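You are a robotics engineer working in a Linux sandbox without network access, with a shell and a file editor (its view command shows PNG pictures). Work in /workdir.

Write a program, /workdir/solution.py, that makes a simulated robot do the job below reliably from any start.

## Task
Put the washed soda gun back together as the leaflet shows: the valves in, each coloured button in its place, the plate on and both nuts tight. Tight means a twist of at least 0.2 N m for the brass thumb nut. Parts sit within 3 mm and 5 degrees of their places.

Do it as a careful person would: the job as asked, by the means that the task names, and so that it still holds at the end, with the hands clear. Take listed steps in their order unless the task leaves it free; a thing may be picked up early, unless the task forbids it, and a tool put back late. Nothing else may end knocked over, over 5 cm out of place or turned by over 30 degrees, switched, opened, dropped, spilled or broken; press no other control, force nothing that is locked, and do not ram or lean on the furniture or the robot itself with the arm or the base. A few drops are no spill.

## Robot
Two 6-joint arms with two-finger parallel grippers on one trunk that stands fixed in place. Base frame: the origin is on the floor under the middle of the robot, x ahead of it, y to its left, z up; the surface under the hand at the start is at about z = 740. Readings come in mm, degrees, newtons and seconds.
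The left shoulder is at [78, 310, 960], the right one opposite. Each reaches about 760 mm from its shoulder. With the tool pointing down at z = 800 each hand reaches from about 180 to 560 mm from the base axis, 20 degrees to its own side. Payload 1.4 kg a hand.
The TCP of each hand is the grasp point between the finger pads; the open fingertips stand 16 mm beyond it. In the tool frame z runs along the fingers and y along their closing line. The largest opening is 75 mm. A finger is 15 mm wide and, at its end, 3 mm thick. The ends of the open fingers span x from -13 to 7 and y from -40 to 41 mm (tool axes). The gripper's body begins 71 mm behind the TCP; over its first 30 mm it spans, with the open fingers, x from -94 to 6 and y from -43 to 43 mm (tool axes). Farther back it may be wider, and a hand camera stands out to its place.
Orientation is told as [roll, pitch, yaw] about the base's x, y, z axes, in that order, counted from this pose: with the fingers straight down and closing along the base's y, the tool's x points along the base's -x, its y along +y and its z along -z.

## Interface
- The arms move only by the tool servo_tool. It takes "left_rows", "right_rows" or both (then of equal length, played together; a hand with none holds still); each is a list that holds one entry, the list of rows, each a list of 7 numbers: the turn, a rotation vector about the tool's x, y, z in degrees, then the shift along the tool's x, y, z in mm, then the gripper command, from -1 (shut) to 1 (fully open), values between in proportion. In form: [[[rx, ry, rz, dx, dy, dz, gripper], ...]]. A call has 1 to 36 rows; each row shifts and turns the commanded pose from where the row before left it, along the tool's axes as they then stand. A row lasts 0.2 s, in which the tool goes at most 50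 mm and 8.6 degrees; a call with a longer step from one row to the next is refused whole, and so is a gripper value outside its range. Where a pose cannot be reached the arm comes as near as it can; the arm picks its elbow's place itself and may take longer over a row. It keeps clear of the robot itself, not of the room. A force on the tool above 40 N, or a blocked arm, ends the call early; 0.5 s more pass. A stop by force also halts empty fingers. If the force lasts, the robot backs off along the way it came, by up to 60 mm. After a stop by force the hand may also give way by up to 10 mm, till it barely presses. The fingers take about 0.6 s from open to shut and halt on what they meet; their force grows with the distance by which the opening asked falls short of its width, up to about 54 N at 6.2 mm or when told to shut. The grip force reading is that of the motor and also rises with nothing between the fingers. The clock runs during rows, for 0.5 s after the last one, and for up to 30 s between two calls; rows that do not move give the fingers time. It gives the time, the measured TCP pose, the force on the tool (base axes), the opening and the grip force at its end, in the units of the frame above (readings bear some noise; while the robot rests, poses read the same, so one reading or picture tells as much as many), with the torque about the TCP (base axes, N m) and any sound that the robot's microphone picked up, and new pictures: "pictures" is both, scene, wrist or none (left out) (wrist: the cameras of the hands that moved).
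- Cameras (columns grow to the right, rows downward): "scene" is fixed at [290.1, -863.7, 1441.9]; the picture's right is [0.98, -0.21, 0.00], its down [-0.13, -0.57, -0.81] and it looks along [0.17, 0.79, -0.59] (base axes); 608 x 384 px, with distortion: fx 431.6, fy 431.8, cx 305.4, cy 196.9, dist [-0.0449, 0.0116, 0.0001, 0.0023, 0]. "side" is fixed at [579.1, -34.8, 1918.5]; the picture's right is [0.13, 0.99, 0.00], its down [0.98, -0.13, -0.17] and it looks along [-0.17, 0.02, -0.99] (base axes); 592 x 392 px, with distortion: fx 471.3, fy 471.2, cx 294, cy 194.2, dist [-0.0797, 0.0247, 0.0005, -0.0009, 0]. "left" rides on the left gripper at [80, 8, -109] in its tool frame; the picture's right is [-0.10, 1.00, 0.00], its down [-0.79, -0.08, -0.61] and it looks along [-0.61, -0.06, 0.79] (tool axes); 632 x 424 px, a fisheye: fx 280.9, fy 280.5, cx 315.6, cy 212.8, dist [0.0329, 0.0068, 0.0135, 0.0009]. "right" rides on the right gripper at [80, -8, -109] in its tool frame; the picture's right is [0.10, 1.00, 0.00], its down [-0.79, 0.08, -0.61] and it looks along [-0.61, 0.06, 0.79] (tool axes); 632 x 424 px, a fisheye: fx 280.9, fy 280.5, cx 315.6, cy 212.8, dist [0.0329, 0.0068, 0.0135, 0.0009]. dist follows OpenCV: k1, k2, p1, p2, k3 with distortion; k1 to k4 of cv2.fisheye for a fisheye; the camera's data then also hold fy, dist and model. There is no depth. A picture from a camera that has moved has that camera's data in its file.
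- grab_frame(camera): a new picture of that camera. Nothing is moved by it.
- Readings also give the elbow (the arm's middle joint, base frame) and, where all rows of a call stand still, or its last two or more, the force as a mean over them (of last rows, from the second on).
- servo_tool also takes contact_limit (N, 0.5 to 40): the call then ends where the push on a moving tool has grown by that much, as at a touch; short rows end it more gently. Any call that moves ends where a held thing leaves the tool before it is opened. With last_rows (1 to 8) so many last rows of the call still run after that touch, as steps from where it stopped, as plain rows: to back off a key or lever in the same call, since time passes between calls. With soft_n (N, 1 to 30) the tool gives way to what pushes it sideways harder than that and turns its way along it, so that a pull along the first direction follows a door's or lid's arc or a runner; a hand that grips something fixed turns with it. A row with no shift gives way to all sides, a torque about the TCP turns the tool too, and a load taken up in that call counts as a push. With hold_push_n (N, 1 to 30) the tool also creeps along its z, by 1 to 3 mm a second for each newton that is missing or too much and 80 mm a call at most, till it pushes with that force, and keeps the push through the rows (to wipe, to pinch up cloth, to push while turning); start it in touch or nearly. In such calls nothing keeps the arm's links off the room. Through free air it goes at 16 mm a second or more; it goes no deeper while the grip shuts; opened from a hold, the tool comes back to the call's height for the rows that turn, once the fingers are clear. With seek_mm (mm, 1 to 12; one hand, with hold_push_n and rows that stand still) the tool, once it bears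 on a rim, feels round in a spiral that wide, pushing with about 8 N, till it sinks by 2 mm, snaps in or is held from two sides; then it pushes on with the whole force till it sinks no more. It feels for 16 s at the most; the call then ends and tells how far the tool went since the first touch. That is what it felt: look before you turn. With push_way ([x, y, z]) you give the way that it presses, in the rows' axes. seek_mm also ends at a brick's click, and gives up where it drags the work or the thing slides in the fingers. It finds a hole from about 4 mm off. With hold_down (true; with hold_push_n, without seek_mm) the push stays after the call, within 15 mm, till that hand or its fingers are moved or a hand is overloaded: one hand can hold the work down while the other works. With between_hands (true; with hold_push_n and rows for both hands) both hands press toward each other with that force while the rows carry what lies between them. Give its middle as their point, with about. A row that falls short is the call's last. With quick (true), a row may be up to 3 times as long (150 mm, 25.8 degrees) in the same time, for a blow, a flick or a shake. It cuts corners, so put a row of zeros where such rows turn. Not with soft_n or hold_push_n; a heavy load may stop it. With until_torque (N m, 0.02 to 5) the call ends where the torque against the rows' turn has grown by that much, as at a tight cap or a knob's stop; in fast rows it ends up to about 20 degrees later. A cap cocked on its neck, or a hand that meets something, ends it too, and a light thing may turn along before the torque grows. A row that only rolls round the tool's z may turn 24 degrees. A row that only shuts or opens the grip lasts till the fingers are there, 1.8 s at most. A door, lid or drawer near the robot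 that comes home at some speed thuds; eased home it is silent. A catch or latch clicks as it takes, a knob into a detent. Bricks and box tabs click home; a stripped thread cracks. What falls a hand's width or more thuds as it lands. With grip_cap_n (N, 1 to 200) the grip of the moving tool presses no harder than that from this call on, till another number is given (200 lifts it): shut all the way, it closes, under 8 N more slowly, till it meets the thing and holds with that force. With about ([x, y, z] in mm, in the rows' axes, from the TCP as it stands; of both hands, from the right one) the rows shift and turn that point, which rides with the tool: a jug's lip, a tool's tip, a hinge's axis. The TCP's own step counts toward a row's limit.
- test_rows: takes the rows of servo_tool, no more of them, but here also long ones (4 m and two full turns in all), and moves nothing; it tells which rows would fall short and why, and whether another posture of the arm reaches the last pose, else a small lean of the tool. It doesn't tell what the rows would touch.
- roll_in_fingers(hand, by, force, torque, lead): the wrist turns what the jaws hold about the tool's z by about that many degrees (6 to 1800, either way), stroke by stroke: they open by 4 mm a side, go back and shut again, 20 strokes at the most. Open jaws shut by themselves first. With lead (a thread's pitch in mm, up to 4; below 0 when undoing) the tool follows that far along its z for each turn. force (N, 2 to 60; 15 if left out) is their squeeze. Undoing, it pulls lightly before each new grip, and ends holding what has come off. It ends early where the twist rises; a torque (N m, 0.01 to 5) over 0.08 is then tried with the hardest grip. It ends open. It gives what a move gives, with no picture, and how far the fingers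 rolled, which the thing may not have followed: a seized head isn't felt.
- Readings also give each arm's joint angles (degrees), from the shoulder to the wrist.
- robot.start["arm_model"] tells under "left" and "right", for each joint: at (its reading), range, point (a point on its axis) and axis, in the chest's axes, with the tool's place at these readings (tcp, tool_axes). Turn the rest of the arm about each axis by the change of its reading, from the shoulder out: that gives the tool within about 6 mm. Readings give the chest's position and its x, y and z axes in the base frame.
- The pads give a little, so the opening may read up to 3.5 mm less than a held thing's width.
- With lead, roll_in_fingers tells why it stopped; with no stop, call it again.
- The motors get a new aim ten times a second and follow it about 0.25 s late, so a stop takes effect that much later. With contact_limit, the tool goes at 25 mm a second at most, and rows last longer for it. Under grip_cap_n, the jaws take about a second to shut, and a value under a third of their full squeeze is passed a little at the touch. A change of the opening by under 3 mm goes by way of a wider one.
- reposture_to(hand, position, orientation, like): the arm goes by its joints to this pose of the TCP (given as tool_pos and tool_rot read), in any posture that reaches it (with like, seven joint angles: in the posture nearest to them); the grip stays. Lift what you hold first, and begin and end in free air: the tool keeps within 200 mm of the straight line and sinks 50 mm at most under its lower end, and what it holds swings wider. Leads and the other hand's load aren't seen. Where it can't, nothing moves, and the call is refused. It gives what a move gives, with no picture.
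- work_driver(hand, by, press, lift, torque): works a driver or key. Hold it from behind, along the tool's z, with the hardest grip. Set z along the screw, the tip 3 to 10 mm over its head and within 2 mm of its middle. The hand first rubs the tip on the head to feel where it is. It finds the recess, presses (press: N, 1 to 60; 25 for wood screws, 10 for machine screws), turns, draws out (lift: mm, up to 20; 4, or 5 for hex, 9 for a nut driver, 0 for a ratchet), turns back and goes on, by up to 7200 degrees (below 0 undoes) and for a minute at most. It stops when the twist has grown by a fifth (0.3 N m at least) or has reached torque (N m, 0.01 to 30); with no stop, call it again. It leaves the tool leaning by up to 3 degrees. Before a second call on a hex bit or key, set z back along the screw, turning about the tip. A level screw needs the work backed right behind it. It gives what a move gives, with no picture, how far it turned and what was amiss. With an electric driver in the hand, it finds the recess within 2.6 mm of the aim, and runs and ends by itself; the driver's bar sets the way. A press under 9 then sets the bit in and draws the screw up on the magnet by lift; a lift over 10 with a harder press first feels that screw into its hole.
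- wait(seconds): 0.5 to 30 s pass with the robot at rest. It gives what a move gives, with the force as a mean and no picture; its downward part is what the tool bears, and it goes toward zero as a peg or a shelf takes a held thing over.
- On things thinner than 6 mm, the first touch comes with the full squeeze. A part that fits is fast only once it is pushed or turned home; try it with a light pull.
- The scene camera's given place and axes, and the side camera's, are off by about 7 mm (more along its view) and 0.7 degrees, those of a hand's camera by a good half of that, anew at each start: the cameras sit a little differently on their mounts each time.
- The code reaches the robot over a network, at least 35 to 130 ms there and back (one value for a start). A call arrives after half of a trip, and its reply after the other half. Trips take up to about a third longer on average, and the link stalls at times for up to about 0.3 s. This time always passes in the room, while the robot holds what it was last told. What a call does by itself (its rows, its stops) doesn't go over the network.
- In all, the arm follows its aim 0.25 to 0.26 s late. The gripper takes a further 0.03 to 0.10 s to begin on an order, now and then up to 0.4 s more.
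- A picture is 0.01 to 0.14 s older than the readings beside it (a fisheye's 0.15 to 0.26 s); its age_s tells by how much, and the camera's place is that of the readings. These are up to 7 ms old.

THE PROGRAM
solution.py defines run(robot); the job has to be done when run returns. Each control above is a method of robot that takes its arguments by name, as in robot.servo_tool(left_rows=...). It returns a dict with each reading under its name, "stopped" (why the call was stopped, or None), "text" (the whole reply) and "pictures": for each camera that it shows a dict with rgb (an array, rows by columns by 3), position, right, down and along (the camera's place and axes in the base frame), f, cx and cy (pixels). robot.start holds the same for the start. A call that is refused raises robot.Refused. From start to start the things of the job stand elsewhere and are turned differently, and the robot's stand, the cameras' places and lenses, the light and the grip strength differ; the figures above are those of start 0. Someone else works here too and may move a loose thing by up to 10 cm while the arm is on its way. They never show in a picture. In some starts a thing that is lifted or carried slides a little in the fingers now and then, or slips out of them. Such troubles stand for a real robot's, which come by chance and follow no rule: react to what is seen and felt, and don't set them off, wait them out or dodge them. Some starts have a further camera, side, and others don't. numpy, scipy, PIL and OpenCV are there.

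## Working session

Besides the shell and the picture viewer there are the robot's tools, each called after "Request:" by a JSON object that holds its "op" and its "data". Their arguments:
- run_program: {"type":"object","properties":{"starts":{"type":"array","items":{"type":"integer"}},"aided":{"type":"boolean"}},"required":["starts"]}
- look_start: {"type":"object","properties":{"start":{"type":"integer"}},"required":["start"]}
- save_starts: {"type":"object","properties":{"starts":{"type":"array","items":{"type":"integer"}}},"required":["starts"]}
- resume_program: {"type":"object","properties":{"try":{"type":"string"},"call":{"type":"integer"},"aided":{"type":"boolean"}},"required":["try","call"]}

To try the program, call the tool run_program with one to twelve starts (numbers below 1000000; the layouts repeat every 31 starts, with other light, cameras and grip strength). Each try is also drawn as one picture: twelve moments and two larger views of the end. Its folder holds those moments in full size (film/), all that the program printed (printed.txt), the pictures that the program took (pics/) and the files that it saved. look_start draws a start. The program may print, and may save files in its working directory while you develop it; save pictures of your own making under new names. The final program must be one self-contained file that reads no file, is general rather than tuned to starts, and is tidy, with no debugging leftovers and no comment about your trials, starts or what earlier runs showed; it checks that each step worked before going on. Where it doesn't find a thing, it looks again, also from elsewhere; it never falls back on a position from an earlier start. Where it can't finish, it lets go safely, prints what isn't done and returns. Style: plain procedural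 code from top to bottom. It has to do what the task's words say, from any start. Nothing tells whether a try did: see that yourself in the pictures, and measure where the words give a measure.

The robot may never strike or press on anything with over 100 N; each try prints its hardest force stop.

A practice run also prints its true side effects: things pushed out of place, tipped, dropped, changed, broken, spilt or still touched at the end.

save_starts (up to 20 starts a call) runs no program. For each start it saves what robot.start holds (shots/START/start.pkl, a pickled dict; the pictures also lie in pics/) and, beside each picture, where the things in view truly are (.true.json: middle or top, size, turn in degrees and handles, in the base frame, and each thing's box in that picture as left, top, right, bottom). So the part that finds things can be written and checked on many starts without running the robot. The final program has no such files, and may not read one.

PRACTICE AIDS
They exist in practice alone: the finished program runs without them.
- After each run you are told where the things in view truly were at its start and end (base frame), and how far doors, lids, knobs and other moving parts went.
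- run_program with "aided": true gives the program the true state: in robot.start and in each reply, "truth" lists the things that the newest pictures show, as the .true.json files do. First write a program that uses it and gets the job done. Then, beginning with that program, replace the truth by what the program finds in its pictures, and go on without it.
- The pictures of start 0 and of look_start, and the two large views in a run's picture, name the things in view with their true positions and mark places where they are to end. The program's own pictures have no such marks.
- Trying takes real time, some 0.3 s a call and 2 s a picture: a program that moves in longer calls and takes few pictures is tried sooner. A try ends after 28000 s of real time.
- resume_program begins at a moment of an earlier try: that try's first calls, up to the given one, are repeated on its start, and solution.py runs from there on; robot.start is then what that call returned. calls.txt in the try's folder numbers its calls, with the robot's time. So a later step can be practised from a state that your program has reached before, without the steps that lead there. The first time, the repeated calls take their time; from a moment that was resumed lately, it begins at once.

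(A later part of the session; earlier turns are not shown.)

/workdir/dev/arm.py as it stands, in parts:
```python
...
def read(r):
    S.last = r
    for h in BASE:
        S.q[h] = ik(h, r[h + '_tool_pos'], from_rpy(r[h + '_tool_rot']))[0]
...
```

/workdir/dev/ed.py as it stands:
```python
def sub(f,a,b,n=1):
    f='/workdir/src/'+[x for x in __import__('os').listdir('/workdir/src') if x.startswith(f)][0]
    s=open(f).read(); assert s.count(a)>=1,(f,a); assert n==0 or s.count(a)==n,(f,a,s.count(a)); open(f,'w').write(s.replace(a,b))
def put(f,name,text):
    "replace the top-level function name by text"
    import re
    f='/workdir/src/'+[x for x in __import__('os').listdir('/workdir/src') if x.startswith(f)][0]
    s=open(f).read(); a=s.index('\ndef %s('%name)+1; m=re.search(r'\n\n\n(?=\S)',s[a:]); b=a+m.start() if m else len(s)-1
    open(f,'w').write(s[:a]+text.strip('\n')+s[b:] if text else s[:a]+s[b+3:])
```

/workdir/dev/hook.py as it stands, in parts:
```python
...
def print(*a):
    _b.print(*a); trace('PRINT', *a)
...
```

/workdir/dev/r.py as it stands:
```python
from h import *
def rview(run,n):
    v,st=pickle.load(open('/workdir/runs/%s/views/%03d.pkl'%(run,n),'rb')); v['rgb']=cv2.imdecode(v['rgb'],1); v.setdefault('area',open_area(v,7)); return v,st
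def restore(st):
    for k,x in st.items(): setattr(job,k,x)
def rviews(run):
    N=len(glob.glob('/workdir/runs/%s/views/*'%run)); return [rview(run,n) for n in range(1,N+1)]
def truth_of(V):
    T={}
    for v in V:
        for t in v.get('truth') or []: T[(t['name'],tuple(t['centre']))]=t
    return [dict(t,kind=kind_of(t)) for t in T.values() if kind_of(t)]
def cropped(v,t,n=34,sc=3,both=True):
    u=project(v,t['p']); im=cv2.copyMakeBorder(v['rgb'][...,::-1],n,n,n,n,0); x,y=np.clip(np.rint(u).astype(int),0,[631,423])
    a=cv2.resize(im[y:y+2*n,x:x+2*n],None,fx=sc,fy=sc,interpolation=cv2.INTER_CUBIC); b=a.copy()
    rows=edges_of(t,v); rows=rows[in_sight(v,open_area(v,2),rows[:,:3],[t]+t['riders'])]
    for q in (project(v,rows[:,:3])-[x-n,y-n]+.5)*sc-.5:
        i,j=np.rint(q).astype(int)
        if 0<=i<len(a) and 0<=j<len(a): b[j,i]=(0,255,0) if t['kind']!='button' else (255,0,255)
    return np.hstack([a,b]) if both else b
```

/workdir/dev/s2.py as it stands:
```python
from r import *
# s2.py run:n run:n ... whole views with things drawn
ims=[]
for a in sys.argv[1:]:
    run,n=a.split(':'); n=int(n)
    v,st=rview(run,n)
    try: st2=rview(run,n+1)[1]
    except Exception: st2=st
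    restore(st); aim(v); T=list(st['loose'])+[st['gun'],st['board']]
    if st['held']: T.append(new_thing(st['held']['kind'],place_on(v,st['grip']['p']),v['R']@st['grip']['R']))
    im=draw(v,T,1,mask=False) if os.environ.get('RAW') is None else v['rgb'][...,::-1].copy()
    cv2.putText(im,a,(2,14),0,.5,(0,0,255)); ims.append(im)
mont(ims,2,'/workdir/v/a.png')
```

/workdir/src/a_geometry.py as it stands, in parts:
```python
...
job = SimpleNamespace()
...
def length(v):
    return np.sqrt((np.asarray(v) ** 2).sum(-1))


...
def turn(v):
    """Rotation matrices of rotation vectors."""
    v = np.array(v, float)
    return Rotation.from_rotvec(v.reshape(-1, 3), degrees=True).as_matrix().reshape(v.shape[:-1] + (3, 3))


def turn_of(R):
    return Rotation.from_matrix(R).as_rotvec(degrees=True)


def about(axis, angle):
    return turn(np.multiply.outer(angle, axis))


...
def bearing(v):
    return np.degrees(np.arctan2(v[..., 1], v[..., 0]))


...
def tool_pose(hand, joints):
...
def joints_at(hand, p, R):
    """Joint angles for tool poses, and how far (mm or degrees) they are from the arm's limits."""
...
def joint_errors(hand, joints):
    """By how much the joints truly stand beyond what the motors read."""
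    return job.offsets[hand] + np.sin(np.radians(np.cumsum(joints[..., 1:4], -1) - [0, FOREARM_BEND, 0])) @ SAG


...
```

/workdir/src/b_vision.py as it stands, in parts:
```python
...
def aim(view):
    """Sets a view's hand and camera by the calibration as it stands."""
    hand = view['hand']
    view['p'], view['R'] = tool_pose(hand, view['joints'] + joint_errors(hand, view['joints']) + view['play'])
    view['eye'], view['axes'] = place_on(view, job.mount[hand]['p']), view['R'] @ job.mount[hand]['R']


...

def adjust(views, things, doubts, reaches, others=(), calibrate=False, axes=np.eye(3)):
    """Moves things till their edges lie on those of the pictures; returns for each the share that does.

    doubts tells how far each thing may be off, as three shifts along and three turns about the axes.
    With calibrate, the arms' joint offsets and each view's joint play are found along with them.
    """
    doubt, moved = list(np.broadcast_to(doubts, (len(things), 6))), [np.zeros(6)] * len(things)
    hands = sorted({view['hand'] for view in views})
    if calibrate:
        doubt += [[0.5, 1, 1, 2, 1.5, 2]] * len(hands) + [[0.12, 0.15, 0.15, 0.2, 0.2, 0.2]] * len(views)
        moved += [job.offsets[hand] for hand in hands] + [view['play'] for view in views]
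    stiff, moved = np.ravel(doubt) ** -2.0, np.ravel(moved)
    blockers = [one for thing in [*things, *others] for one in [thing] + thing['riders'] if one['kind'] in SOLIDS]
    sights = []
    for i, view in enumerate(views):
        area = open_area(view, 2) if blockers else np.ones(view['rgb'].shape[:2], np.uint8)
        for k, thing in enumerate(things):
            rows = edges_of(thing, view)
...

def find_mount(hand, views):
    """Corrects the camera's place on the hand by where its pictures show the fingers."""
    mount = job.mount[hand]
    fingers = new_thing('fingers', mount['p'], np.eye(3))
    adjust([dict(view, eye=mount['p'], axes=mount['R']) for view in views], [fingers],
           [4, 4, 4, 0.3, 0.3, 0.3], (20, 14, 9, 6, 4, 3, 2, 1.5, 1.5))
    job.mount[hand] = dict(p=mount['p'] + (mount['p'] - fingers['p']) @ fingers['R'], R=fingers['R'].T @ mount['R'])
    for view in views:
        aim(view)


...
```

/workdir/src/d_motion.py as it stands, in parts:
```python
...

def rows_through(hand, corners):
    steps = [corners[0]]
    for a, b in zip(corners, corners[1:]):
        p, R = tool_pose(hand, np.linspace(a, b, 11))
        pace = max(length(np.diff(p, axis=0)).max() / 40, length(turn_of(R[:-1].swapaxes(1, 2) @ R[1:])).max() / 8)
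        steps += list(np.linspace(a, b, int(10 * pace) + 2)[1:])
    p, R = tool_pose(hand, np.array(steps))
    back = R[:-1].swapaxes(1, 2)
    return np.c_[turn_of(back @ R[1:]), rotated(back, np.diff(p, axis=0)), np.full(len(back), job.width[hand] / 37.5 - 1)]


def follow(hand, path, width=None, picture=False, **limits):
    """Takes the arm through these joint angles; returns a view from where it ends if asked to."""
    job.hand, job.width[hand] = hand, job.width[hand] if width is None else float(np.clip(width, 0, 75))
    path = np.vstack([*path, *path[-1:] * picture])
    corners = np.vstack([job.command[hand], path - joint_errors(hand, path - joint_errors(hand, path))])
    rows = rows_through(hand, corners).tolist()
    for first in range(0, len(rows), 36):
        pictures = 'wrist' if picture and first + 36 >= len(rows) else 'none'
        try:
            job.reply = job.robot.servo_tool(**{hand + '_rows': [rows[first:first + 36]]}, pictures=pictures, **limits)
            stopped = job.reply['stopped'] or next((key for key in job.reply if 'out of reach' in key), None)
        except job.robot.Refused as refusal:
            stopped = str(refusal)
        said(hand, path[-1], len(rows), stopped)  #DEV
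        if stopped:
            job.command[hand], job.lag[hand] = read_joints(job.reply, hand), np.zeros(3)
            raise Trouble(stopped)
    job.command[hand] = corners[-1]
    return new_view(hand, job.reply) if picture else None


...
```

Request:
{"op": "run_program", "data": {"starts": [0], "aided": true}}

```text
start 0: the program ran to its end; ended at 403 s after 59 calls; force stops 0; side effects: none; picture: runs/028_start0/film.png
truly, at the start (base frame, mm): soda gun body middle [488.0, 63.0, 805.0], turned -90.0 degrees; gun valve middle [257.0, 177.0, 753.0], turned 56.0 degrees; blue gun button middle [401.0, 66.0, 758.0], turned 94.0 degrees; gun valve middle [578.0, 234.0, 753.0], turned -150.0 degrees; brown gun button middle [314.0, -205.0, 758.0], turned 45.0 degrees; gun valve middle [555.0, 91.0, 763.0], turned -11.0 degrees; yellow gun button middle [557.0, -229.0, 758.0], turned 128.0 degrees; gun valve middle [573.0, 410.0, 745.0], turned -5.0 degrees; green gun button middle [300.0, -24.0, 758.0], turned 55.0 degrees; gun valve middle [363.0, 10.0, 763.0], turned 171.0 degrees; red gun button middle [284.0, -67.0, 758.0], turned 156.0 degrees; gun valve middle [559.0, 185.0, 763.0], turned 4.0 degrees; orange gun button middle [492.0, -308.0, 748.0], turned 2.0 degrees; button plate middle [353.0, 216.0, 761.0], turned -90.0 degrees; brass thumb nut middle [444.0, 219.0, 761.0], turned -23.0 degrees; brass thumb nut middle [373.0, -156.0, 761.0], turned -133.0 degrees
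truly, at the end (base frame, mm): soda gun body middle [488.0, 63.0, 805.0], turned -90.0 degrees; gun valve middle [257.0, 177.0, 753.0], turned 56.0 degrees; blue gun button middle [401.0, 66.0, 758.0], turned 94.0 degrees; gun valve middle [578.0, 234.0, 753.0], turned -150.0 degrees; brown gun button middle [314.0, -205.0, 758.0], turned 45.0 degrees; gun valve middle [555.0, 91.0, 763.0], turned -11.0 degrees; yellow gun button middle [557.0, -229.0, 758.0], turned 128.0 degrees; gun valve middle [573.0, 410.0, 745.0], turned -5.0 degrees; green gun button middle [300.0, -24.0, 758.0], turned 55.0 degrees; gun valve middle [363.0, 10.0, 763.0], turned 171.0 degrees; red gun button middle [284.0, -67.0, 758.0], turned 156.0 degrees; gun valve middle [559.0, 185.0, 763.0], turned 4.0 degrees; orange gun button middle [492.0, -308.0, 748.0], turned 2.0 degrees; button plate middle [353.0, 216.0, 761.0], turned -90.0 degrees; brass thumb nut middle [444.0, 219.0, 761.0], turned -23.0 degrees; brass thumb nut middle [373.0, -156.0, 761.0], turned -133.0 degrees
start [ 275.6  441.9 1007.9] [ 0.7 -0.1  0.5] [ 275.7  442.3 1008. ] [ 0.7 -0.1  0.1]
rz .0149 x360 = 5.36 [ 274.7  441.9 1008.5] [ 0.6  0.  -3.3]
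rz -.0049 x360 = -1.76 [ 274.3  441.5 1008.2] [ 0.6  0.2 -3.1]
dy -.149 x360 = -53.6 [ 271.8  405.6 1006.5] [ 0.5  0.1 -3.1]
dy -.049 x360 = -17.6 [ 272.3  406.3 1007.7] [ 0.6  0.  -3.4]
dy .051 x360 = 18.4 [ 273.9  441.4 1007.1] [ 0.5  0.3 -3.3]
```

```bash
cd /workdir; python - <<'E'
import sys; sys.path.insert(0,'dev')
from ed import *
put('d','rows_through','''
def rows_through(hand, corners):
    """Rows that take the arm through these joint angles, rounded as the robot takes them, and where they end."""
    steps, rows = [], []
    for a, b in zip(corners, corners[1:]):
        p, R = tool_pose(hand, np.linspace(a, b, 11))
        pace = max(length(np.diff(p, axis=0)).max() / 40, length(turn_of(R[:-1].swapaxes(1, 2) @ R[1:])).max() / 8)
        steps += list(np.linspace(a, b, int(10 * pace) + 2)[1:])
    at, axes = tool_pose(hand, corners[0])
    for p, R in zip(*tool_pose(hand, np.array(steps))):
        spin, shift = turn_of(axes.T @ R).round(2), ((p - at) @ axes).round(1)
        at, axes = at + axes @ shift, axes @ turn(spin)
        rows.append([*spin.tolist(), *shift.tolist(), job.width[hand] / 37.5 - 1])
    return rows, joints_at(hand, at, axes)[0]
''')
sub('d','''    corners = np.vstack([job.command[hand], path - joint_errors(hand, path - joint_errors(hand, path))])
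    rows = rows_through(hand, corners).tolist()
''','''    rows, end = rows_through(hand, np.vstack([job.command[hand], path - joint_errors(hand, path - joint_errors(hand, path))]))
''')
sub('d','job.command[hand] = corners[-1]','job.command[hand] = end')
E
W=200 ./lg 026_start23 1091 1145 | head -30; cd dev; rm -f ../v/a.png; n=$(grep -B1 "^1102.* plate " ../runs/026_start23/log.txt | grep view | awk '{print $NF}'); python s2.py 026_start23:$n 026_start23:$((n+1))
```

```text
v221 1091/163 gun [436.01 -11.75 840.73] moved [-0.6 0.4 1.66] tilt 3.59 0.53
v221 1091/163 seated [0.4 0.06 1.36] 0.61 ('orange', [462.0, 24.0, 847.0], 'tilt', 0, 'yaw', -11.0) ('soda g', [448.0, 24.0, 805.0], 'tilt', 0, 'yaw', 86.0)
v221 1091/163 STEP plate
v221 1091/163 FIT plate [294.93 196.99 760.67] right 88.08 20.0
v222 1102/164 plate [291.46 200.06 761.18] 0.15 ('button', [300.0, 205.0, 761.0], 'tilt', 0, 'yaw', -90.0)
v222 1102/164 PRINT plate: the plate is not where it was
v224 1116/167 fit gun [0.74 0.44 0.4 0.61 0.41 0.39 0.26 0.26 0.22 0.3 0.27 0.27] [434.95 -10.7 840.25] 83.67 ('soda g', [448.0, 24.0, 805.0], 'tilt', 0, 'yaw', 86.0)
v225 1122/168 board moved [0.12 -1.4 0.01] [-0. -0. -0.12] 0.6 3
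v227 1134/170 refind plate [(0.45160143198223623), (0.2878609531780435), (0.304182832239134)] [294.79 196.86 760.93] 0.71
v227 1134/171 gun cost 0.45 barred 0 options 0
v227 1134/171 STEP plate
v227 1134/171 FIT plate [294.79 196.86 760.93] right 88.2 20.0
v228 1139/171 plate [289.73 196.85 761.73] 0.09 ('button', [300.0, 205.0, 761.0], 'tilt', 0, 'yaw', -90.0)
v228 1139/171 PRINT plate: the plate is not where it was
```

View /workdir/v/a.png

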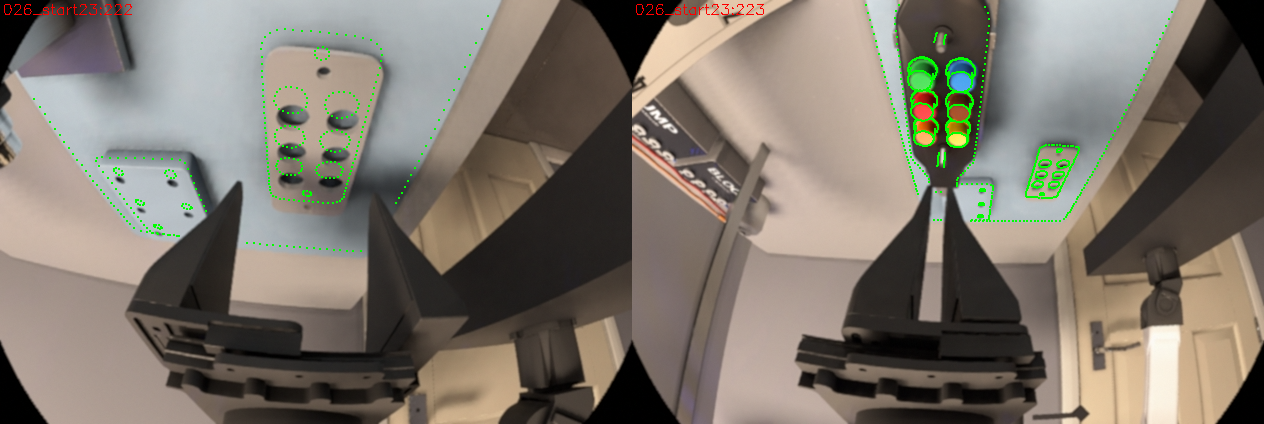

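```bash
cd /workdir/dev; cat > d2.py <<'E'
from r import *
run=sys.argv[1]
for n in map(int,sys.argv[2:]):
    v,st=rview(run,n); restore(st); aim(v)
    print(n,v['hand'],v['joints'],'room',joints_at(v['hand'],v['p'],v['R'])[1].round(1),'off',job.offsets[v['hand']])
    b=dict(job.board); T=[b]+([dict(job.plate)] if any(t['kind']=='plate' for t in job.loose) else [])+[job.gun]
    off=dict(job.offsets); 
    sh=adjust([v],T,[.5,.5,.1,.05,.05,.2],(30,20,14,10,7,5,3,2),calibrate=True); print('   ',sh,job.offsets[v['hand']]-off[v['hand']],v['play'])
E
python d2.py 026_start23 219 220 221 222 228; grep calibrate ../runs/026_start23/log.txt | tail -1
```

```text
219 left [-22.94  54.03  57.34  69.79 -19.   -89.66] room 17.8 off [-1.25 -1.25  0.18  0.44  0.14  0.8 ]
    [0.41 0.45 0.47] [ 0.19  0.09  0.24 -0.23 -0.45  0.13] [-0.06 -0.03  0.01  0.   -0.01  0.01]
220 left [-22.84  55.11  55.41  71.47 -18.9  -89.68] room 16.1 off [-1.25 -1.25  0.18  0.44  0.14  0.8 ]
    [0.41 0.47 0.47] [ 0.19  0.22 -0.    0.03 -0.53  0.27] [-0.06 -0.02  0.    0.   -0.01  0.01]
221 left [-22.75  55.03  48.14  79.21 -18.8  -89.65] room 8.4 off [-1.25 -1.25  0.18  0.44  0.14  0.8 ]
    [0.46 0.58 0.51] [ 0.38  0.61 -0.3   0.02 -0.75  0.38] [-0.05 -0.01 -0.    0.   -0.01  0.01]
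222 right [ 65.78  63.27  43.42  48.78   7.31 -22.94] room 17.8 off [-1.8  -0.56  0.2   4.6   0.54  0.36]
    [0.13 0.2  0.  ] [ 0.95  0.99  0.48 -1.7  -2.35  0.54] [-0.05  0.01  0.02  0.03 -0.03  0.01]
228 right [ 65.8   63.13  44.02  48.89   7.67 -23.57] room 18.5 off [-1.8  -0.56  0.2   4.6   0.54  0.36]
    [0.07 0.09 0.  ] [ 1.03  1.34  0.23 -3.17 -1.56  0.01] [-0.04  0.02  0.01  0.01 -0.02  0.  ]
103/23 calibrate [0.65 0.56 0.4 ] gun [536.02  53.54 834.12] 132.49 {'left': array([-1.25, -1.25,  0.18,  0.44,  0.14,  0.8 ]), 'right': array([-1.8 , -0.56,  0.2 ,  4.6 ,  0.54,  0.36])}
```

```bash
cd /workdir/dev; cat > d3.py <<'E'
from r import *
from multiprocessing import Pool
run=sys.argv[1]; hand=sys.argv[2]
def one(n):
    v,st=rview(run,n)
    if v['hand']!=hand or st['gun'] is None or st.get('leaflet') is None: return None
    best=0,
    for fl,si in ((0,0),(3,0),(-3,0),(0,3),(0,-3)):
        v,st=rview(run,n); restore(st); off=job.offsets[hand].copy(); job.offsets[hand]=off+[0,0,0,fl,si,0]; aim(v); R0=tool_pose(hand,v['joints']+joint_errors(hand,v['joints'])-[0,0,0,fl,si,0])
        T=[dict(job.board)]+([dict(job.plate)] if any(t['kind']=='plate' for t in job.loose) else [])
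        sh=adjust([v],T,[.5,.5,.1,.05,.05,.2],(24,14,10,7,5,3,2),[job.gun],calibrate=True)
        if sh.sum()>best[0]: best=sh.sum(),sh,v['joints'],v['p']-R0[0],turn_of(v['R']@R0[1].T)@about(Z,v['joints'][0])
    return (n,)+best[1:]
N=len(glob.glob('/workdir/runs/%s/views/*'%run))
np.set_printoptions(precision=1)
for r in Pool(os.cpu_count()).map(one,[int(x) for x in sys.argv[3:]] or range(1,N+1,3)):
    if r: print(r[0],(r[1]*100).round(),r[2].round(),'dp',r[3],'dR',r[4])
E
nproc; python d3.py 026_start23 right | head -40;  python d3.py 026_start23 right 222 228
```

```text
2
13 [49.  0.] [ 27.  32.  96.  28. -18.  42.] dp [ 3.7 12.7 -6.3] dR [-0.  -2.   1.6]
25 [30.  0.] [25. 38. 92. 30. -1.  3.] dp [ 4.5 14.2 -8.6] dR [-0.6 -2.   0.7]
31 [36. 49.] [ 35.  32.  68.  57.  17. -44.] dp [-2.2  6.1  0. ] dR [-1.1 -0.4  0.3]
34 [33. 22.] [67. 44. 87. 33. -0. -3.] dp [ 1.3 10.4 -9.9] dR [-2.2 -2.2  0.3]
37 [21. 39.] [38. 42. 68. 55. -0.  2.] dp [ 0.2  9.4 -7.3] dR [-0.8 -0.8  0.9]
40 [21. 38.] [37. 42. 70. 53.  0.  1.] dp [ 0.6 10.6 -8. ] dR [-0.7 -1.1  1.2]
43 [18. 40.] [37. 45. 69. 52.  1.  1.] dp [ 1.1 13.2 -9.2] dR [-0.8 -1.6  1.3]
46 [19. 39.] [37. 46. 67. 54.  1.  1.] dp [ 1.7 13.3 -9.6] dR [-0.7 -1.7  1.4]
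49 [18. 41.] [38. 45. 67. 54.  0.  1.] dp [ 1.1 12.5 -8.8] dR [-0.8 -1.5  1.3]
52 [16. 39.] [38. 46. 66. 55.  1.  1.] dp [ 1.  12.7 -9.2] dR [-0.8 -1.5  1.3]
55 [17. 39.] [38. 46. 66. 54.  0.  2.] dp [ 1.1 13.2 -9.3] dR [-0.8 -1.6  1.2]
58 [20. 40.] [38. 46. 64. 57.  0.  2.] dp [ 0.7 12.1 -9.2] dR [-0.6 -1.3  1.4]
61 [18. 41.] [37. 46. 67. 54.  0.  1.] dp [ 1.  12.8 -8.8] dR [-0.8 -1.6  1.3]
64 [17. 39.] [37. 47. 65. 55.  1.  1.] dp [ 1.3 13.  -8.9] dR [-0.8 -1.6  1.3]
67 [18. 40.] [38. 47. 64. 56.  0.  1.] dp [ 0.7 12.7 -9.2] dR [-0.8 -1.4  1.3]
70 [17. 41.] [38. 47. 64. 56.  0.  1.] dp [ 0.9 13.  -9.1] dR [-0.8 -1.5  1.3]
73 [28. 42.] [ 14.  21. 114.  34.  -0.  -8.] dp [ 6.4  2.8 -3.7] dR [-2.2 -1.6  0.7]
79 [32. 49.] [ 59.  55.  40.  67.  21. -61.] dp [-2.1  0.2 -5.5] dR [-1.6  0.6 -0.1]
82 [42. 19.] [ 37.  40.  67.  66.  24. -84.] dp [-2.2  8.1  1.1] dR [-1.2 -0.6 -0.1]
85 [48.  0.] [ 20.  62.  44.  64.  24. -81.] dp [-6.2 14.9 -9.8] dR [-0.4  0.7  0.2]
91 [43. 46.] [ 18.  17. 106.  29.  39. -56.] dp [ 0.6 14.2 -1.5] dR [ 0.4 -0.4  0. ]
94 [29. 58.] [ 19.  16. 107.  27.  38. -55.] dp [-0.6  8.7 -0.5] dR [-0.7 -0.5  0.6]
97 [55. 12.] [67. 49. 70. 51. -1.  4.] dp [ -0.7  13.  -15.2] dR [-1.6 -2.1  0.5]
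100 [30. 34.] [ 13.  16. 120.  28.  -0.  -3.] dp [ 6.9  1.3 -3.1] dR [-2.3 -1.6  0.2]
103 [20. 34.] [37. 41. 64. 60.  0.  1.] dp [ 1.  10.5 -9.9] dR [-0.8 -0.9  1.2]
106 [17. 37.] [38. 44. 70. 53.  0.  1.] dp [  1.4  12.7 -10.6] dR [-0.8 -1.5  1.6]
148 [24. 64.] [ 24.  17. 123.  24.  -1.   3.] dp [-1.7  5.6 -2.2] dR [-0.8 -0.7 -0.4]
151 [20. 30.] [38. 42. 62. 61. -1.  1.] dp [ 0.7  9.9 -8.4] dR [-0.9 -0.9  1.2]
154 [17. 35.] [38. 43. 71. 52. -0.  2.] dp [  2.   12.2 -11. ] dR [-0.9 -1.4  1.4]
157 [30. 25.] [  4.  30. 119.  21.   8. -60.] dp [-5.8  7.5 -5.3] dR [-1.9  1.1  1.2]
160 [18. 34.] [40. 45. 62. 57. -0.  4.] dp [  0.3  11.1 -11.2] dR [-0.9 -1.   1.5]
163 [19. 35.] [40. 45. 58. 61. -0.  3.] dp [  0.1   9.9 -10.8] dR [-0.7 -0.7  1.3]
166 [23. 43.] [ 37.  28.  75.  49.   9. -23.] dp [-2.1  6.8 -4.1] dR [-1.1 -0.3  0.8]
172 [18. 29.] [ 57.  50.  65.  41.  17. -43.] dp [-2.   3.  -7.8] dR [-1.3  0.  -0.9]
196 [55.  0.] [ -5.  20. 137.   3.  -1.   1.] dp [ 9.2  4.1 -4.8] dR [-0.8 -2.1 -0.4]
199 [19. 37.] [35. 42. 67. 51.  1. -1.] dp [-0.  12.9 -9.5] dR [-0.9 -1.1  1.3]
202 [22. 37.] [35. 40. 68. 52.  1. -1.] dp [  0.   13.7 -10.7] dR [-0.8 -1.1  1.3]
205 [34. 60.] [ 16.   9. 135.  20.  -1.   2.] dp [-1.   2.1 -0.8] dR [-0.6 -0.5 -0.1]
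208 [16. 35.] [38. 51. 57. 55.  0.  1.] dp [ -0.6  13.2 -10.2] dR [-1.  -1.2  1.5]
223 [34. 46.] [ 35.  32.  67.  58.  17. -44.] dp [-2.7  4.8 -0.1] dR [-1.3 -0.2  0.4]
222 [16. 21.] [ 66.  63.  43.  49.   7. -23.] dp [-0.4  0.9 -9.5] dR [-1.9  0.2 -0.3]
228 [21. 20.] [ 66.  63.  44.  49.   8. -24.] dp [  1.8  -0.4 -10.2] dR [-1.6  0.3 -0.5]
```

```bash
cd /workdir; W=260 ./lg 026_start23 0 104 | grep -v spot | head -40; for s in 0 10 12 19 24 25 3 30 6 7 9; do grep calibrate runs/026_start$s/log.txt | tail -1 | sed 's/array//g; s/  */ /g'; done
```

```text
v10 24/9 fit gun [0.26 0.25 0.41 0.3 0.19 0.52] [534.19 59.39 836.38] 132.9 ('soda g', [523.0, 85.0, 803.0], 'tilt', 4, 'yaw', 134.0)
v10 24/9 calibrate [0.69 0.7 0.45] gun [536.21 56.23 835.35] 132.65 {'left': array([-0.94, -1. , -0.35, 0.72, 0.16, 0.99]), 'right': array([-1.24, -0.25, -0.27, 4.68, 0.3 , 0.88])}
v11 37/11 look round [391.38 -295.65 750.] 0.64 ('right', (188.04581077181626))
v12 44/12 look round [505.16 226.34 759.93] 0.45 ('left', (188.69072217261316))
v13 52/12 look round [465.01 -132.67 759.94] 0.42 ('right', (187.39650960690935))
v14 55/12 look round [281.73 178.63 774.05] 0.25 ('right', (188.05694423067914))
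v15 64/13 look round [353.71 389.68 750.] 0.17 ('left', (186.2512570372992))
v16 68/13 look round [236.95 80.86 760.04] 0.13 ('left', (186.21534408460792))
v17 73/13 look round [538.96 360.44 750.] 0.14 ('left', (189.4726996846892))
v18 80/14 look round [303.19 -230.14 760.01] 0.11 ('right', (183.09066765019324))
v19 85/14 look round [388.34 340.69 759.98] 0.12 ('left', (185.46912402656884))
v20 92/15 look round [573.69 -3.69 761.62] 0.08 ('right', (234.53239308874254))
v21 96/15 look round [187.81 -64.81 750.] 0.05 ('right', (184.73642621837104))
v22 103/15 look round [200.52 385.01 750.] 0.07 ('left', (186.98449726253006))
v22 103/17 calibrate [0.64 0.55 0.39] gun [536.28 54.07 834.42] 132.48 {'left': array([-1.21, -1.27, 0.16, 0.46, 0.15, 0.83]), 'right': array([-1.74, -0.51, 0.15, 4.59, 0.52, 0.41])}
v22 103/22 fit gun [0.55 0.3 0.32 0.45 0.24 0.32] [536.08 54.05 834.24] 132.53 ('soda g', [523.0, 85.0, 803.0], 'tilt', 4, 'yaw', 134.0)
v22 103/23 calibrate [0.65 0.56 0.4] gun [536.02 53.54 834.12] 132.49 {'left': array([-1.25, -1.25, 0.18, 0.44, 0.14, 0.8]), 'right': array([-1.8 , -0.56, 0.2 , 4.6 , 0.54, 0.36])}
v22 103/31 FOUND valve [504.01 225.44 763.43] tilt 0.0 -15.5 0.88 [-0.03 -0.04 -0.76]
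v22 103/31 FOUND valve [542.74 360.81 753.43] tilt 0.01 -94.74 0.82 [0.04 0.07 -0.88]
v22 103/31 FOUND valve [355.14 394.18 753.47] tilt 0.01 -89.4 0.76 [0.03 0.03 -0.82]
v22 103/31 FOUND button [305.57 -236.35 758.42] tilt 0.0 -145.86 0.76 [1.18 -0.06 -0.3]
v22 103/31 FOUND button [356.36 51.24 758.45] tilt 0.0 75.99 0.73 [0.15 1. -0.08]
v22 103/31 FOUND valve [414.89 413.51 753.45] tilt 0.0 -104.72 0.72 [0.05 0.07 -0.48]
v22 103/31 FOUND button [336.43 -188.72 758.51] tilt 0.0 28.33 0.7 [-0.63 -0.49 -0.26]
v22 103/31 FOUND button [341.87 -329.64 748.46] tilt 0.01 -67.78 0.69 [-0.53 0.48 0.07]
v22 103/31 FOUND valve [534.75 221.67 753.48] tilt 0.0 -23.01 0.68 [0.04 0.06 -0.73]
v22 103/31 FOUND button [390.84 -298.85 748.39] tilt 0.0 -88.16 0.64 [0.49 0.25 -0.46]
v22 103/31 FOUND valve [237.91 79.09 763.46] tilt 0.01 -12.15 0.58 [-0.06 -0.04 0.32]
v22 103/31 FOUND nut [490.02 -258.79 760.94] tilt 0.0 117.77 0.57 [0.3 0.95 -0.19]
v22 103/31 FOUND nut [458. -134.94 760.98] tilt 0.0 148.79 0.56 [0.19 0.91 -0.21]
v22 103/31 FOUND button [192.17 132.85 748.42] tilt 0.01 30.29 0.51 [0.66 0.83 -0.5]
v22 103/34 gun cost 29.54 barred 0 options 131
v22 103/34 drag 2.88 0 [-147.22 -85. 0.] to [432.12 -16.32 838.] 85.85 blockers 1
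v22 103/35 RELAY nut [458. -134.94 760.98] 0.0 right 378.79 15.0
89/22 calibrate [0.73 0.78 0.58] gun [491.18 94.92 838.55] -89.22 {'left': ([ 0.88, -1.07, -0.03, -0.13, -0.15, -0.08]), 'right': ([ 0.67, -1.12, -0.23, -2.07, -0.13, -3.18])}
88/20 calibrate [0.72 0.82 0.63] gun [549.28 72.71 837.66] -11.53 {'left': ([-0.3 , -1.02, -0.16, 0.46, 1.5 , 1.36]), 'right': ([-0.05, -0.77, -0.47, 0.52, -0. , 2.88])}
81/22 calibrate [0.68 0.74 0.42] gun [561.72 -9.41 836.92] 19.06 {'left': ([-0.19, -1.08, -0.03, 0.13, -0.9 , 0.46]), 'right': ([-0.3 , -1. , -0.03, 1.54, -1.68, 0.86])}
89/22 calibrate [0.65 0.77 0.48] gun [585.6 32.94 835.69] -0.79 {'left': ([ 0.37, -0.78, 0.03, 4.39, 0.81, 0.13]), 'right': ([ 0.47, -1.06, 0.52, 2.93, -0.4 , -0.59])}
94/23 calibrate [0.69 0.78 0.45] gun [582.66 2.63 835.94] -2.77 {'left': ([ 1.03, -0.67, 0.2 , 4.03, 0.26, -0.27]), 'right': ([ 1.35, -0.9 , -0.03, 1.74, -1.19, -1.74])}
90/22 calibrate [0.64 0.74 0.52] gun [622.21 21.29 836.98] -27.77 {'left': ([-1.38, -1.18, -0.1 , -0.69, 2.35, 3.92]), 'right': ([-0.75, -1.2 , 0.16, 0.37, 0.21, 1.64])}
88/22 calibrate [0.68 0.76 0.51] gun [589.56 81.09 838.78] -90.04 {'left': ([ 0.16, -1.37, 0.09, -1.04, -0.05, 1.99]), 'right': ([-0.27, -0.87, -0.59, -0.58, 0.89, -0.18])}
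90/23 calibrate [0.71 0.79 0.46] gun [608.5 -40.33 836.84] 167.61 {'left': ([ 0.38, -1.04, -0.32, -1.09, -0.19, 0.5 ]), 'right': ([ 0.03, -1.05, -0.39, -1.87, -0.39, 0.84])}
95/21 calibrate [0.66 0.77 0.53] gun [611.13 -8.59 836.53] -172.85 {'left': ([ 1.23, -0.34, -0.45, 3.72, -0.62, 1.42]), 'right': ([ 1.2 , -1.59, 0.54, -0.6 , -0.73, -3.32])}
87/22 calibrate [0.67 0.69 0.41] gun [588.68 42.67 836.48] 5.4 {'left': ([ 1.58, -0.56, -1.26, -0.57, -0.75, 0.93]), 'right': ([ 0.21, -1.1 , -0.58, -3.31, 0.64, 4.48])}
94/25 calibrate [0.64 0.74 0.23] gun [526.82 176.49 836.19] -83.4 {'left': ([ 0.3 , -1.29, 0.34, 0.33, 0.43, -1.06]), 'right': ([-0.25, -1.05, 0.15, -0.09, 1.01, 0.09])}
```

```bash
cd /workdir/dev; cat > d4.py <<'E'
from r import *
run=sys.argv[1]
ns=[int(x) for x in sys.argv[2:]]
V=[rview(run,n)[0] for n in range(1,23)]
v,st=rview(run,23); restore(st)
for v in V: aim(v)
print(job.board['p'],bearing(job.board['R'][:,0]),job.plate['p'],job.gun['p'],job.offsets,job.mount)
for v in V: print(v['n'],v['hand'][0],v['joints'].round(),end=' '); print(adjust([v],[dict(job.board),dict(job.plate),dict(job.gun)],[.01]*6,(2,)))
E
python d4.py 026_start23; rm -f ../v/a.png; python s2.py 026_start23:40 026_start23:85 026_start23:97 026_start23:228
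```

```text
[360.56  48.41 749.97] -91.71180774207262 [294.62 200.43 761.32] [536.02  53.54 834.12] {'left': array([-1.25, -1.25,  0.18,  0.44,  0.14,  0.8 ]), 'right': array([-1.8 , -0.56,  0.2 ,  4.6 ,  0.54,  0.36])} {'left': {'p': array([  80.9 ,    6.86, -115.8 ]), 'R': array([[-0.1 , -0.79, -0.61],
       [ 0.99, -0.08, -0.06],
       [-0.  , -0.61,  0.79]])}, 'right': {'p': array([  83.81,   -3.22, -108.06]), 'R': array([[ 0.1 , -0.79, -0.6 ],
       [ 1.  ,  0.08,  0.06],
       [ 0.  , -0.61,  0.8 ]])}}
1 l [  6.  -4. 107.  72.  -0.   6.] [0.42 0.58 0.29]
2 l [ 5. 21. 80. 66. -1.  5.] [0.21 0.08 0.26]
3 l [-27.  37.  55.  75.   1.  -6.] [0.52 0.   0.42]
4 l [-38.  14.  88.  73.   1. -18.] [0.58 0.81 0.55]
5 l [-24.   3.  94.  82.   0. -24.] [0.33 0.38 0.33]
6 r [ -7.  -4. 107.  71.   0.  -6.] [0.09 0.11 0.21]
7 r [-4. 21. 80. 66.  1. -4.] [0.26 0.   0.21]
8 r [27. 36. 56. 74. -1.  7.] [0.39 0.46 0.51]
9 r [38. 14. 88. 73. -1. 18.] [0.36 0.26 0.19]
10 r [44. 17. 77. 85.  0. 44.] [0.44 0.32 0.44]
11 r [ -3.  16. 123.  24.  21. -62.] [0.45 0.25 0.07]
12 l [ -5.  37.  92.  35. -20.  50.] [0.39 0.62 0.17]
13 r [ 27.  32.  96.  28. -18.  42.] [0.53 0.   0.14]
14 r [67. 47. 69. 34. -3.  5.] [0.01 0.07 0.18]
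15 l [ 23.  12. 131.  23. -22.  58.] [0.48 0.66 0.  ]
16 l [-44.   8. 134.  31. -24.  73.] [0.4  0.11 0.  ]
17 l [  9.  40.  89.  28. -12.  25.] [0.5  0.   0.41]
18 r [ 24.   1. 140.  23. -22.  60.] [0.34 0.   0.04]
19 l [  3.  17. 123.  26.  21. -57.] [0.21 0.   0.  ]
20 r [ 18.  51.  66.  34.  39. -55.] [0.18 0.36 0.26]
21 r [ 57.  18. 122.  32.  -3.  35.] [0.35 0.19 0.  ]
22 l [ 35. -16. 150.  36.  22. -64.] [0.45 0.   0.  ]
```

View /workdir/v/a.png

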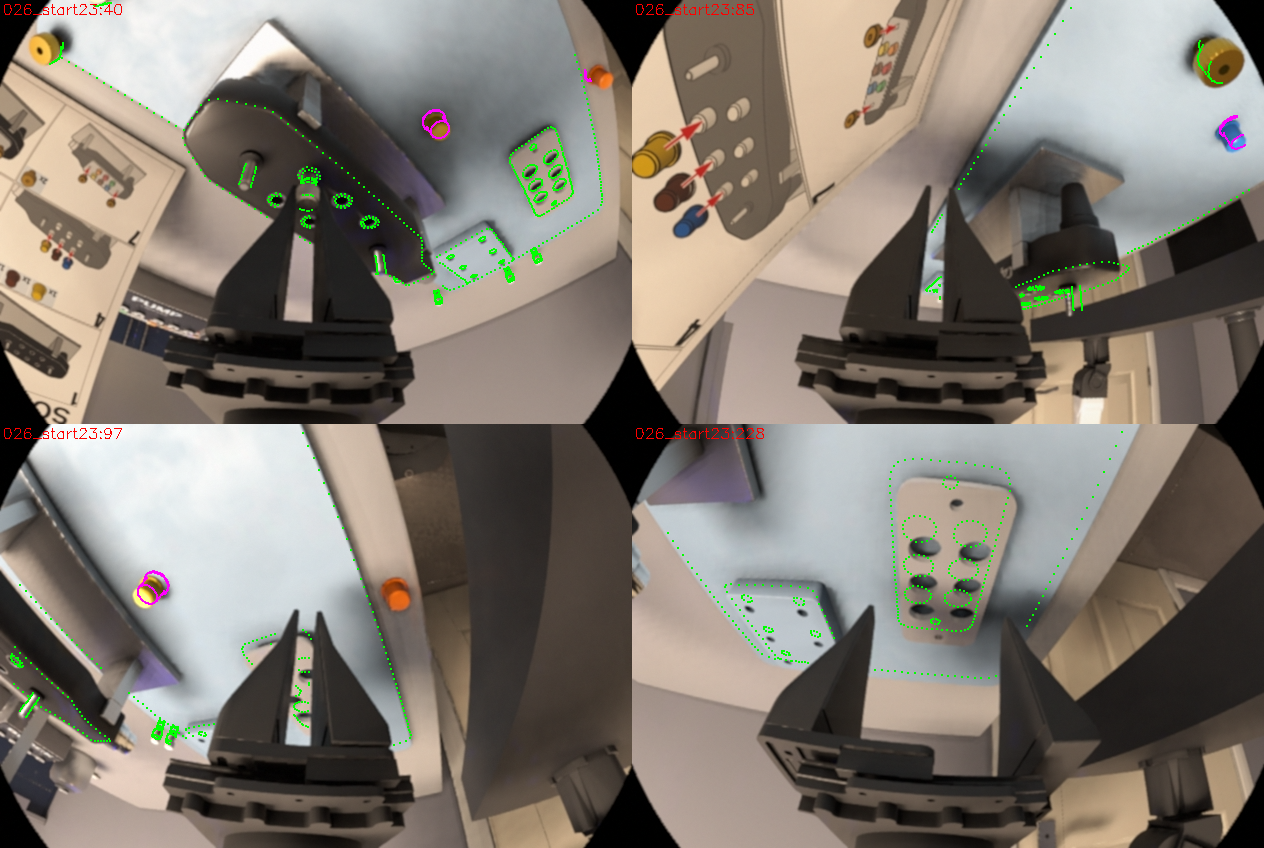

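```bash
cd /workdir/dev; cat > d5.py <<'E'
from r import *
run=sys.argv[1]
def load():
    V=[rview(run,n)[0] for n in range(1,23)]
    v,st=rview(run,23); restore(st)
    for v in V: aim(v)
    return V
def show(tag,sh,V):
    print(tag,sh,job.offsets,'gun',job.gun['p'],turn_of(job.gun['R']@about(Z,-bearing(job.gun['R'][:,0]))),'board',job.board['p'],bearing(job.board['R'][:,0]).round(1),'plate',job.plate['p'])
    print('  ',[(v['n'],int(100*adjust([v],[dict(job.board)],[.01]*6,(2,),[job.gun])[0])) for v in V])
for tag,gd,re in (('same',[5,5,2,.5,.5,5],(14,10,7,5,4,3,2,2,1.5)),('loose',[5,5,5,3,3,5],(14,10,7,5,4,3,2,2,1.5)),('wide',[5,5,5,3,3,5],(30,25,20,20,14,14,10,10,7,7,5,5,4,4,3,3,2,2,1.5))):
    V=load()
    sh=adjust(V,[job.board,job.plate,job.gun],[[30,30,.1,.05,.05,8],[5,5,.5,.2,.2,5],gd],re,calibrate=True); show(tag,sh,V)
E
python d5.py 026_start23 | sed 's/array//g'
```

```text
same [0.67 0.62 0.42] {'left': ([-1.43, -1.27,  0.19,  0.43,  0.22,  0.71]), 'right': ([-2.06, -0.26,  0.07,  4.74,  0.66,  0.19])} gun [535.98  51.89 833.4 ] [0.51 4.56 0.09] board [360.13  47.54 749.94] -91.8 plate [294.21 199.89 761.4 ]
   [(1, 75), (2, 75), (3, 66), (4, 68), (5, 75), (6, 60), (7, 67), (8, 60), (9, 67), (10, 66), (11, 52), (12, 68), (13, 55), (14, 23), (15, 67), (16, 74), (17, 68), (18, 71), (19, 69), (20, 45), (21, 62), (22, 61)]
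loose [0.67 0.62 0.42] {'left': ([-1.43, -1.27,  0.2 ,  0.44,  0.22,  0.67]), 'right': ([-2.06, -0.14, -0.08,  4.85,  0.66,  0.17])} gun [535.99  51.88 833.09] [-0.02  5.5   0.13] board [360.06  47.48 749.94] -91.7 plate [294.1  199.84 761.47]
   [(1, 74), (2, 74), (3, 66), (4, 68), (5, 75), (6, 60), (7, 67), (8, 59), (9, 66), (10, 67), (11, 52), (12, 68), (13, 45), (14, 24), (15, 67), (16, 74), (17, 67), (18, 71), (19, 69), (20, 45), (21, 66), (22, 61)]
wide [0.68 0.71 0.43] {'left': ([-1.43, -1.29,  0.23,  0.47,  0.21,  0.74]), 'right': ([-2.1 , -0.33,  0.27,  4.69,  0.68,  0.2 ])} gun [535.48  51.77 832.94] [0.12 5.23 0.12] board [359.46  47.52 749.93] -91.8 plate [293.77 200.27 761.8 ]
   [(1, 74), (2, 74), (3, 65), (4, 68), (5, 75), (6, 61), (7, 68), (8, 60), (9, 66), (10, 66), (11, 52), (12, 68), (13, 29), (14, 47), (15, 65), (16, 73), (17, 67), (18, 71), (19, 69), (20, 41), (21, 70), (22, 61)]
```

```bash
cd /workdir/dev; cat > d6.py <<'E'
from r import *
import inspect
src=open('/workdir/src/b_vision.py').read(); a=src.index('def adjust('); b=src.index('def find_mount')
exec(src[a:b].replace('def adjust','def adjust2').replace('[0.12, 0.15, 0.15, 0.2, 0.2, 0.2]','[0.5, 0.8, 0.8, 1.2, 1.2, 1.2]'))
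run=sys.argv[1]
ns=list(range(1,23))+[int(x) for x in sys.argv[2:]]
V=[rview(run,n)[0] for n in ns]
v,st=rview(run,23); restore(st)
for v in V: aim(v)
D=[[30,30,.1,.05,.05,8],[5,5,.5,.2,.2,5]]
sh=adjust2(V,[job.board,job.plate],D,(30,25,20,20,14,14,10,10,7,7,5,5,4,4,3,3,2,2,1.5),[job.gun],calibrate=True)
print(sh,job.offsets,job.board['p'],job.plate['p'])
np.set_printoptions(precision=1)
for v in V:
    if v['hand']=='right': print(v['n'],v['joints'].round(),v['play'],adjust([v],[dict(job.board),dict(job.plate)],[.01]*6,(2,),[job.gun]).round(2)*100)
E
python d6.py 026_start23 23 24 25 26 27 | sed 's/array//g';  rm -f ../v/a.png; RAW=1 python s2.py 026_start23:13 026_start23:14 026_start23:20 026_start23:21
```

```text
[0.69 0.72] {'left': ([-0.8 , -1.29,  0.19,  0.44,  0.15,  1.07]), 'right': ([-1.49, -0.05, -0.19,  4.39,  0.42,  0.36])} [361.21  51.15 749.96] [294.75 203.03 761.52]
6 [ -7.  -4. 107.  71.   0.  -6.] [ 0.3 -0.2  0.1  0.1  0.5  0.7] [65. 59.]
7 [-4. 21. 80. 66.  1. -4.] [ 0.  -0.1 -0.1 -0.1  0.4  0.3] [69.  0.]
8 [27. 36. 56. 74. -1.  7.] [-0.  -0.1 -0.   0.2 -0.1 -0.1] [60. 53.]
9 [38. 14. 88. 73. -1. 18.] [ 0.   0.2  0.   0.2 -0.2  0.3] [68. 62.]
10 [44. 17. 77. 85.  0. 44.] [ 0.1  0.3 -0.  -0.  -0.3  0.4] [72. 65.]
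11 [ -3.  16. 123.  24.  21. -62.] [-0.2 -0.2 -0.1  0.2  0.5  0.2] [57. 30.]
13 [ 27.  32.  96.  28. -18.  42.] [-0.  -0.2 -0.1  0.2 -0.1 -0.2] [73.  0.]
14 [67. 47. 69. 34. -3.  5.] [-0.6  0.4  0.3 -0.1 -0.1 -0.8] [53. 71.]
18 [ 24.   1. 140.  23. -22.  60.] [ 0.   0.3  0.1 -0.1  0.1  0. ] [72.  0.]
20 [ 18.  51.  66.  34.  39. -55.] [-0.1 -0.4 -0.   0.1 -0.1 -0. ] [54. 45.]
21 [ 57.  18. 122.  32.  -3.  35.] [-0.6  0.7 -0.1  0.2 -0.2 -0.4] [71. 60.]
23 [24. 37. 91. 31. -1.  3.] [-0.1 -0.3 -0.1  0.2 -0.2 -0. ] [49.  0.]
24 [25. 42. 94. 24. -2.  4.] [-0.1 -0.2 -0.1  0.3 -0.2 -0.1] [46.  0.]
25 [25. 38. 92. 30. -1.  3.] [-0.1 -0.  -0.   0.1 -0.2 -0. ] [45.  0.]
26 [ 15.  24. 110.  25.   1.  -7.] [-0.  -0.2 -0.1  0.1  0.1 -0.1] [45. 14.]
27 [ 14.  25. 113.  20.   2.  -8.] [-0.1  0.  -0.  -0.1  0.2 -0. ] [47.  0.]
```

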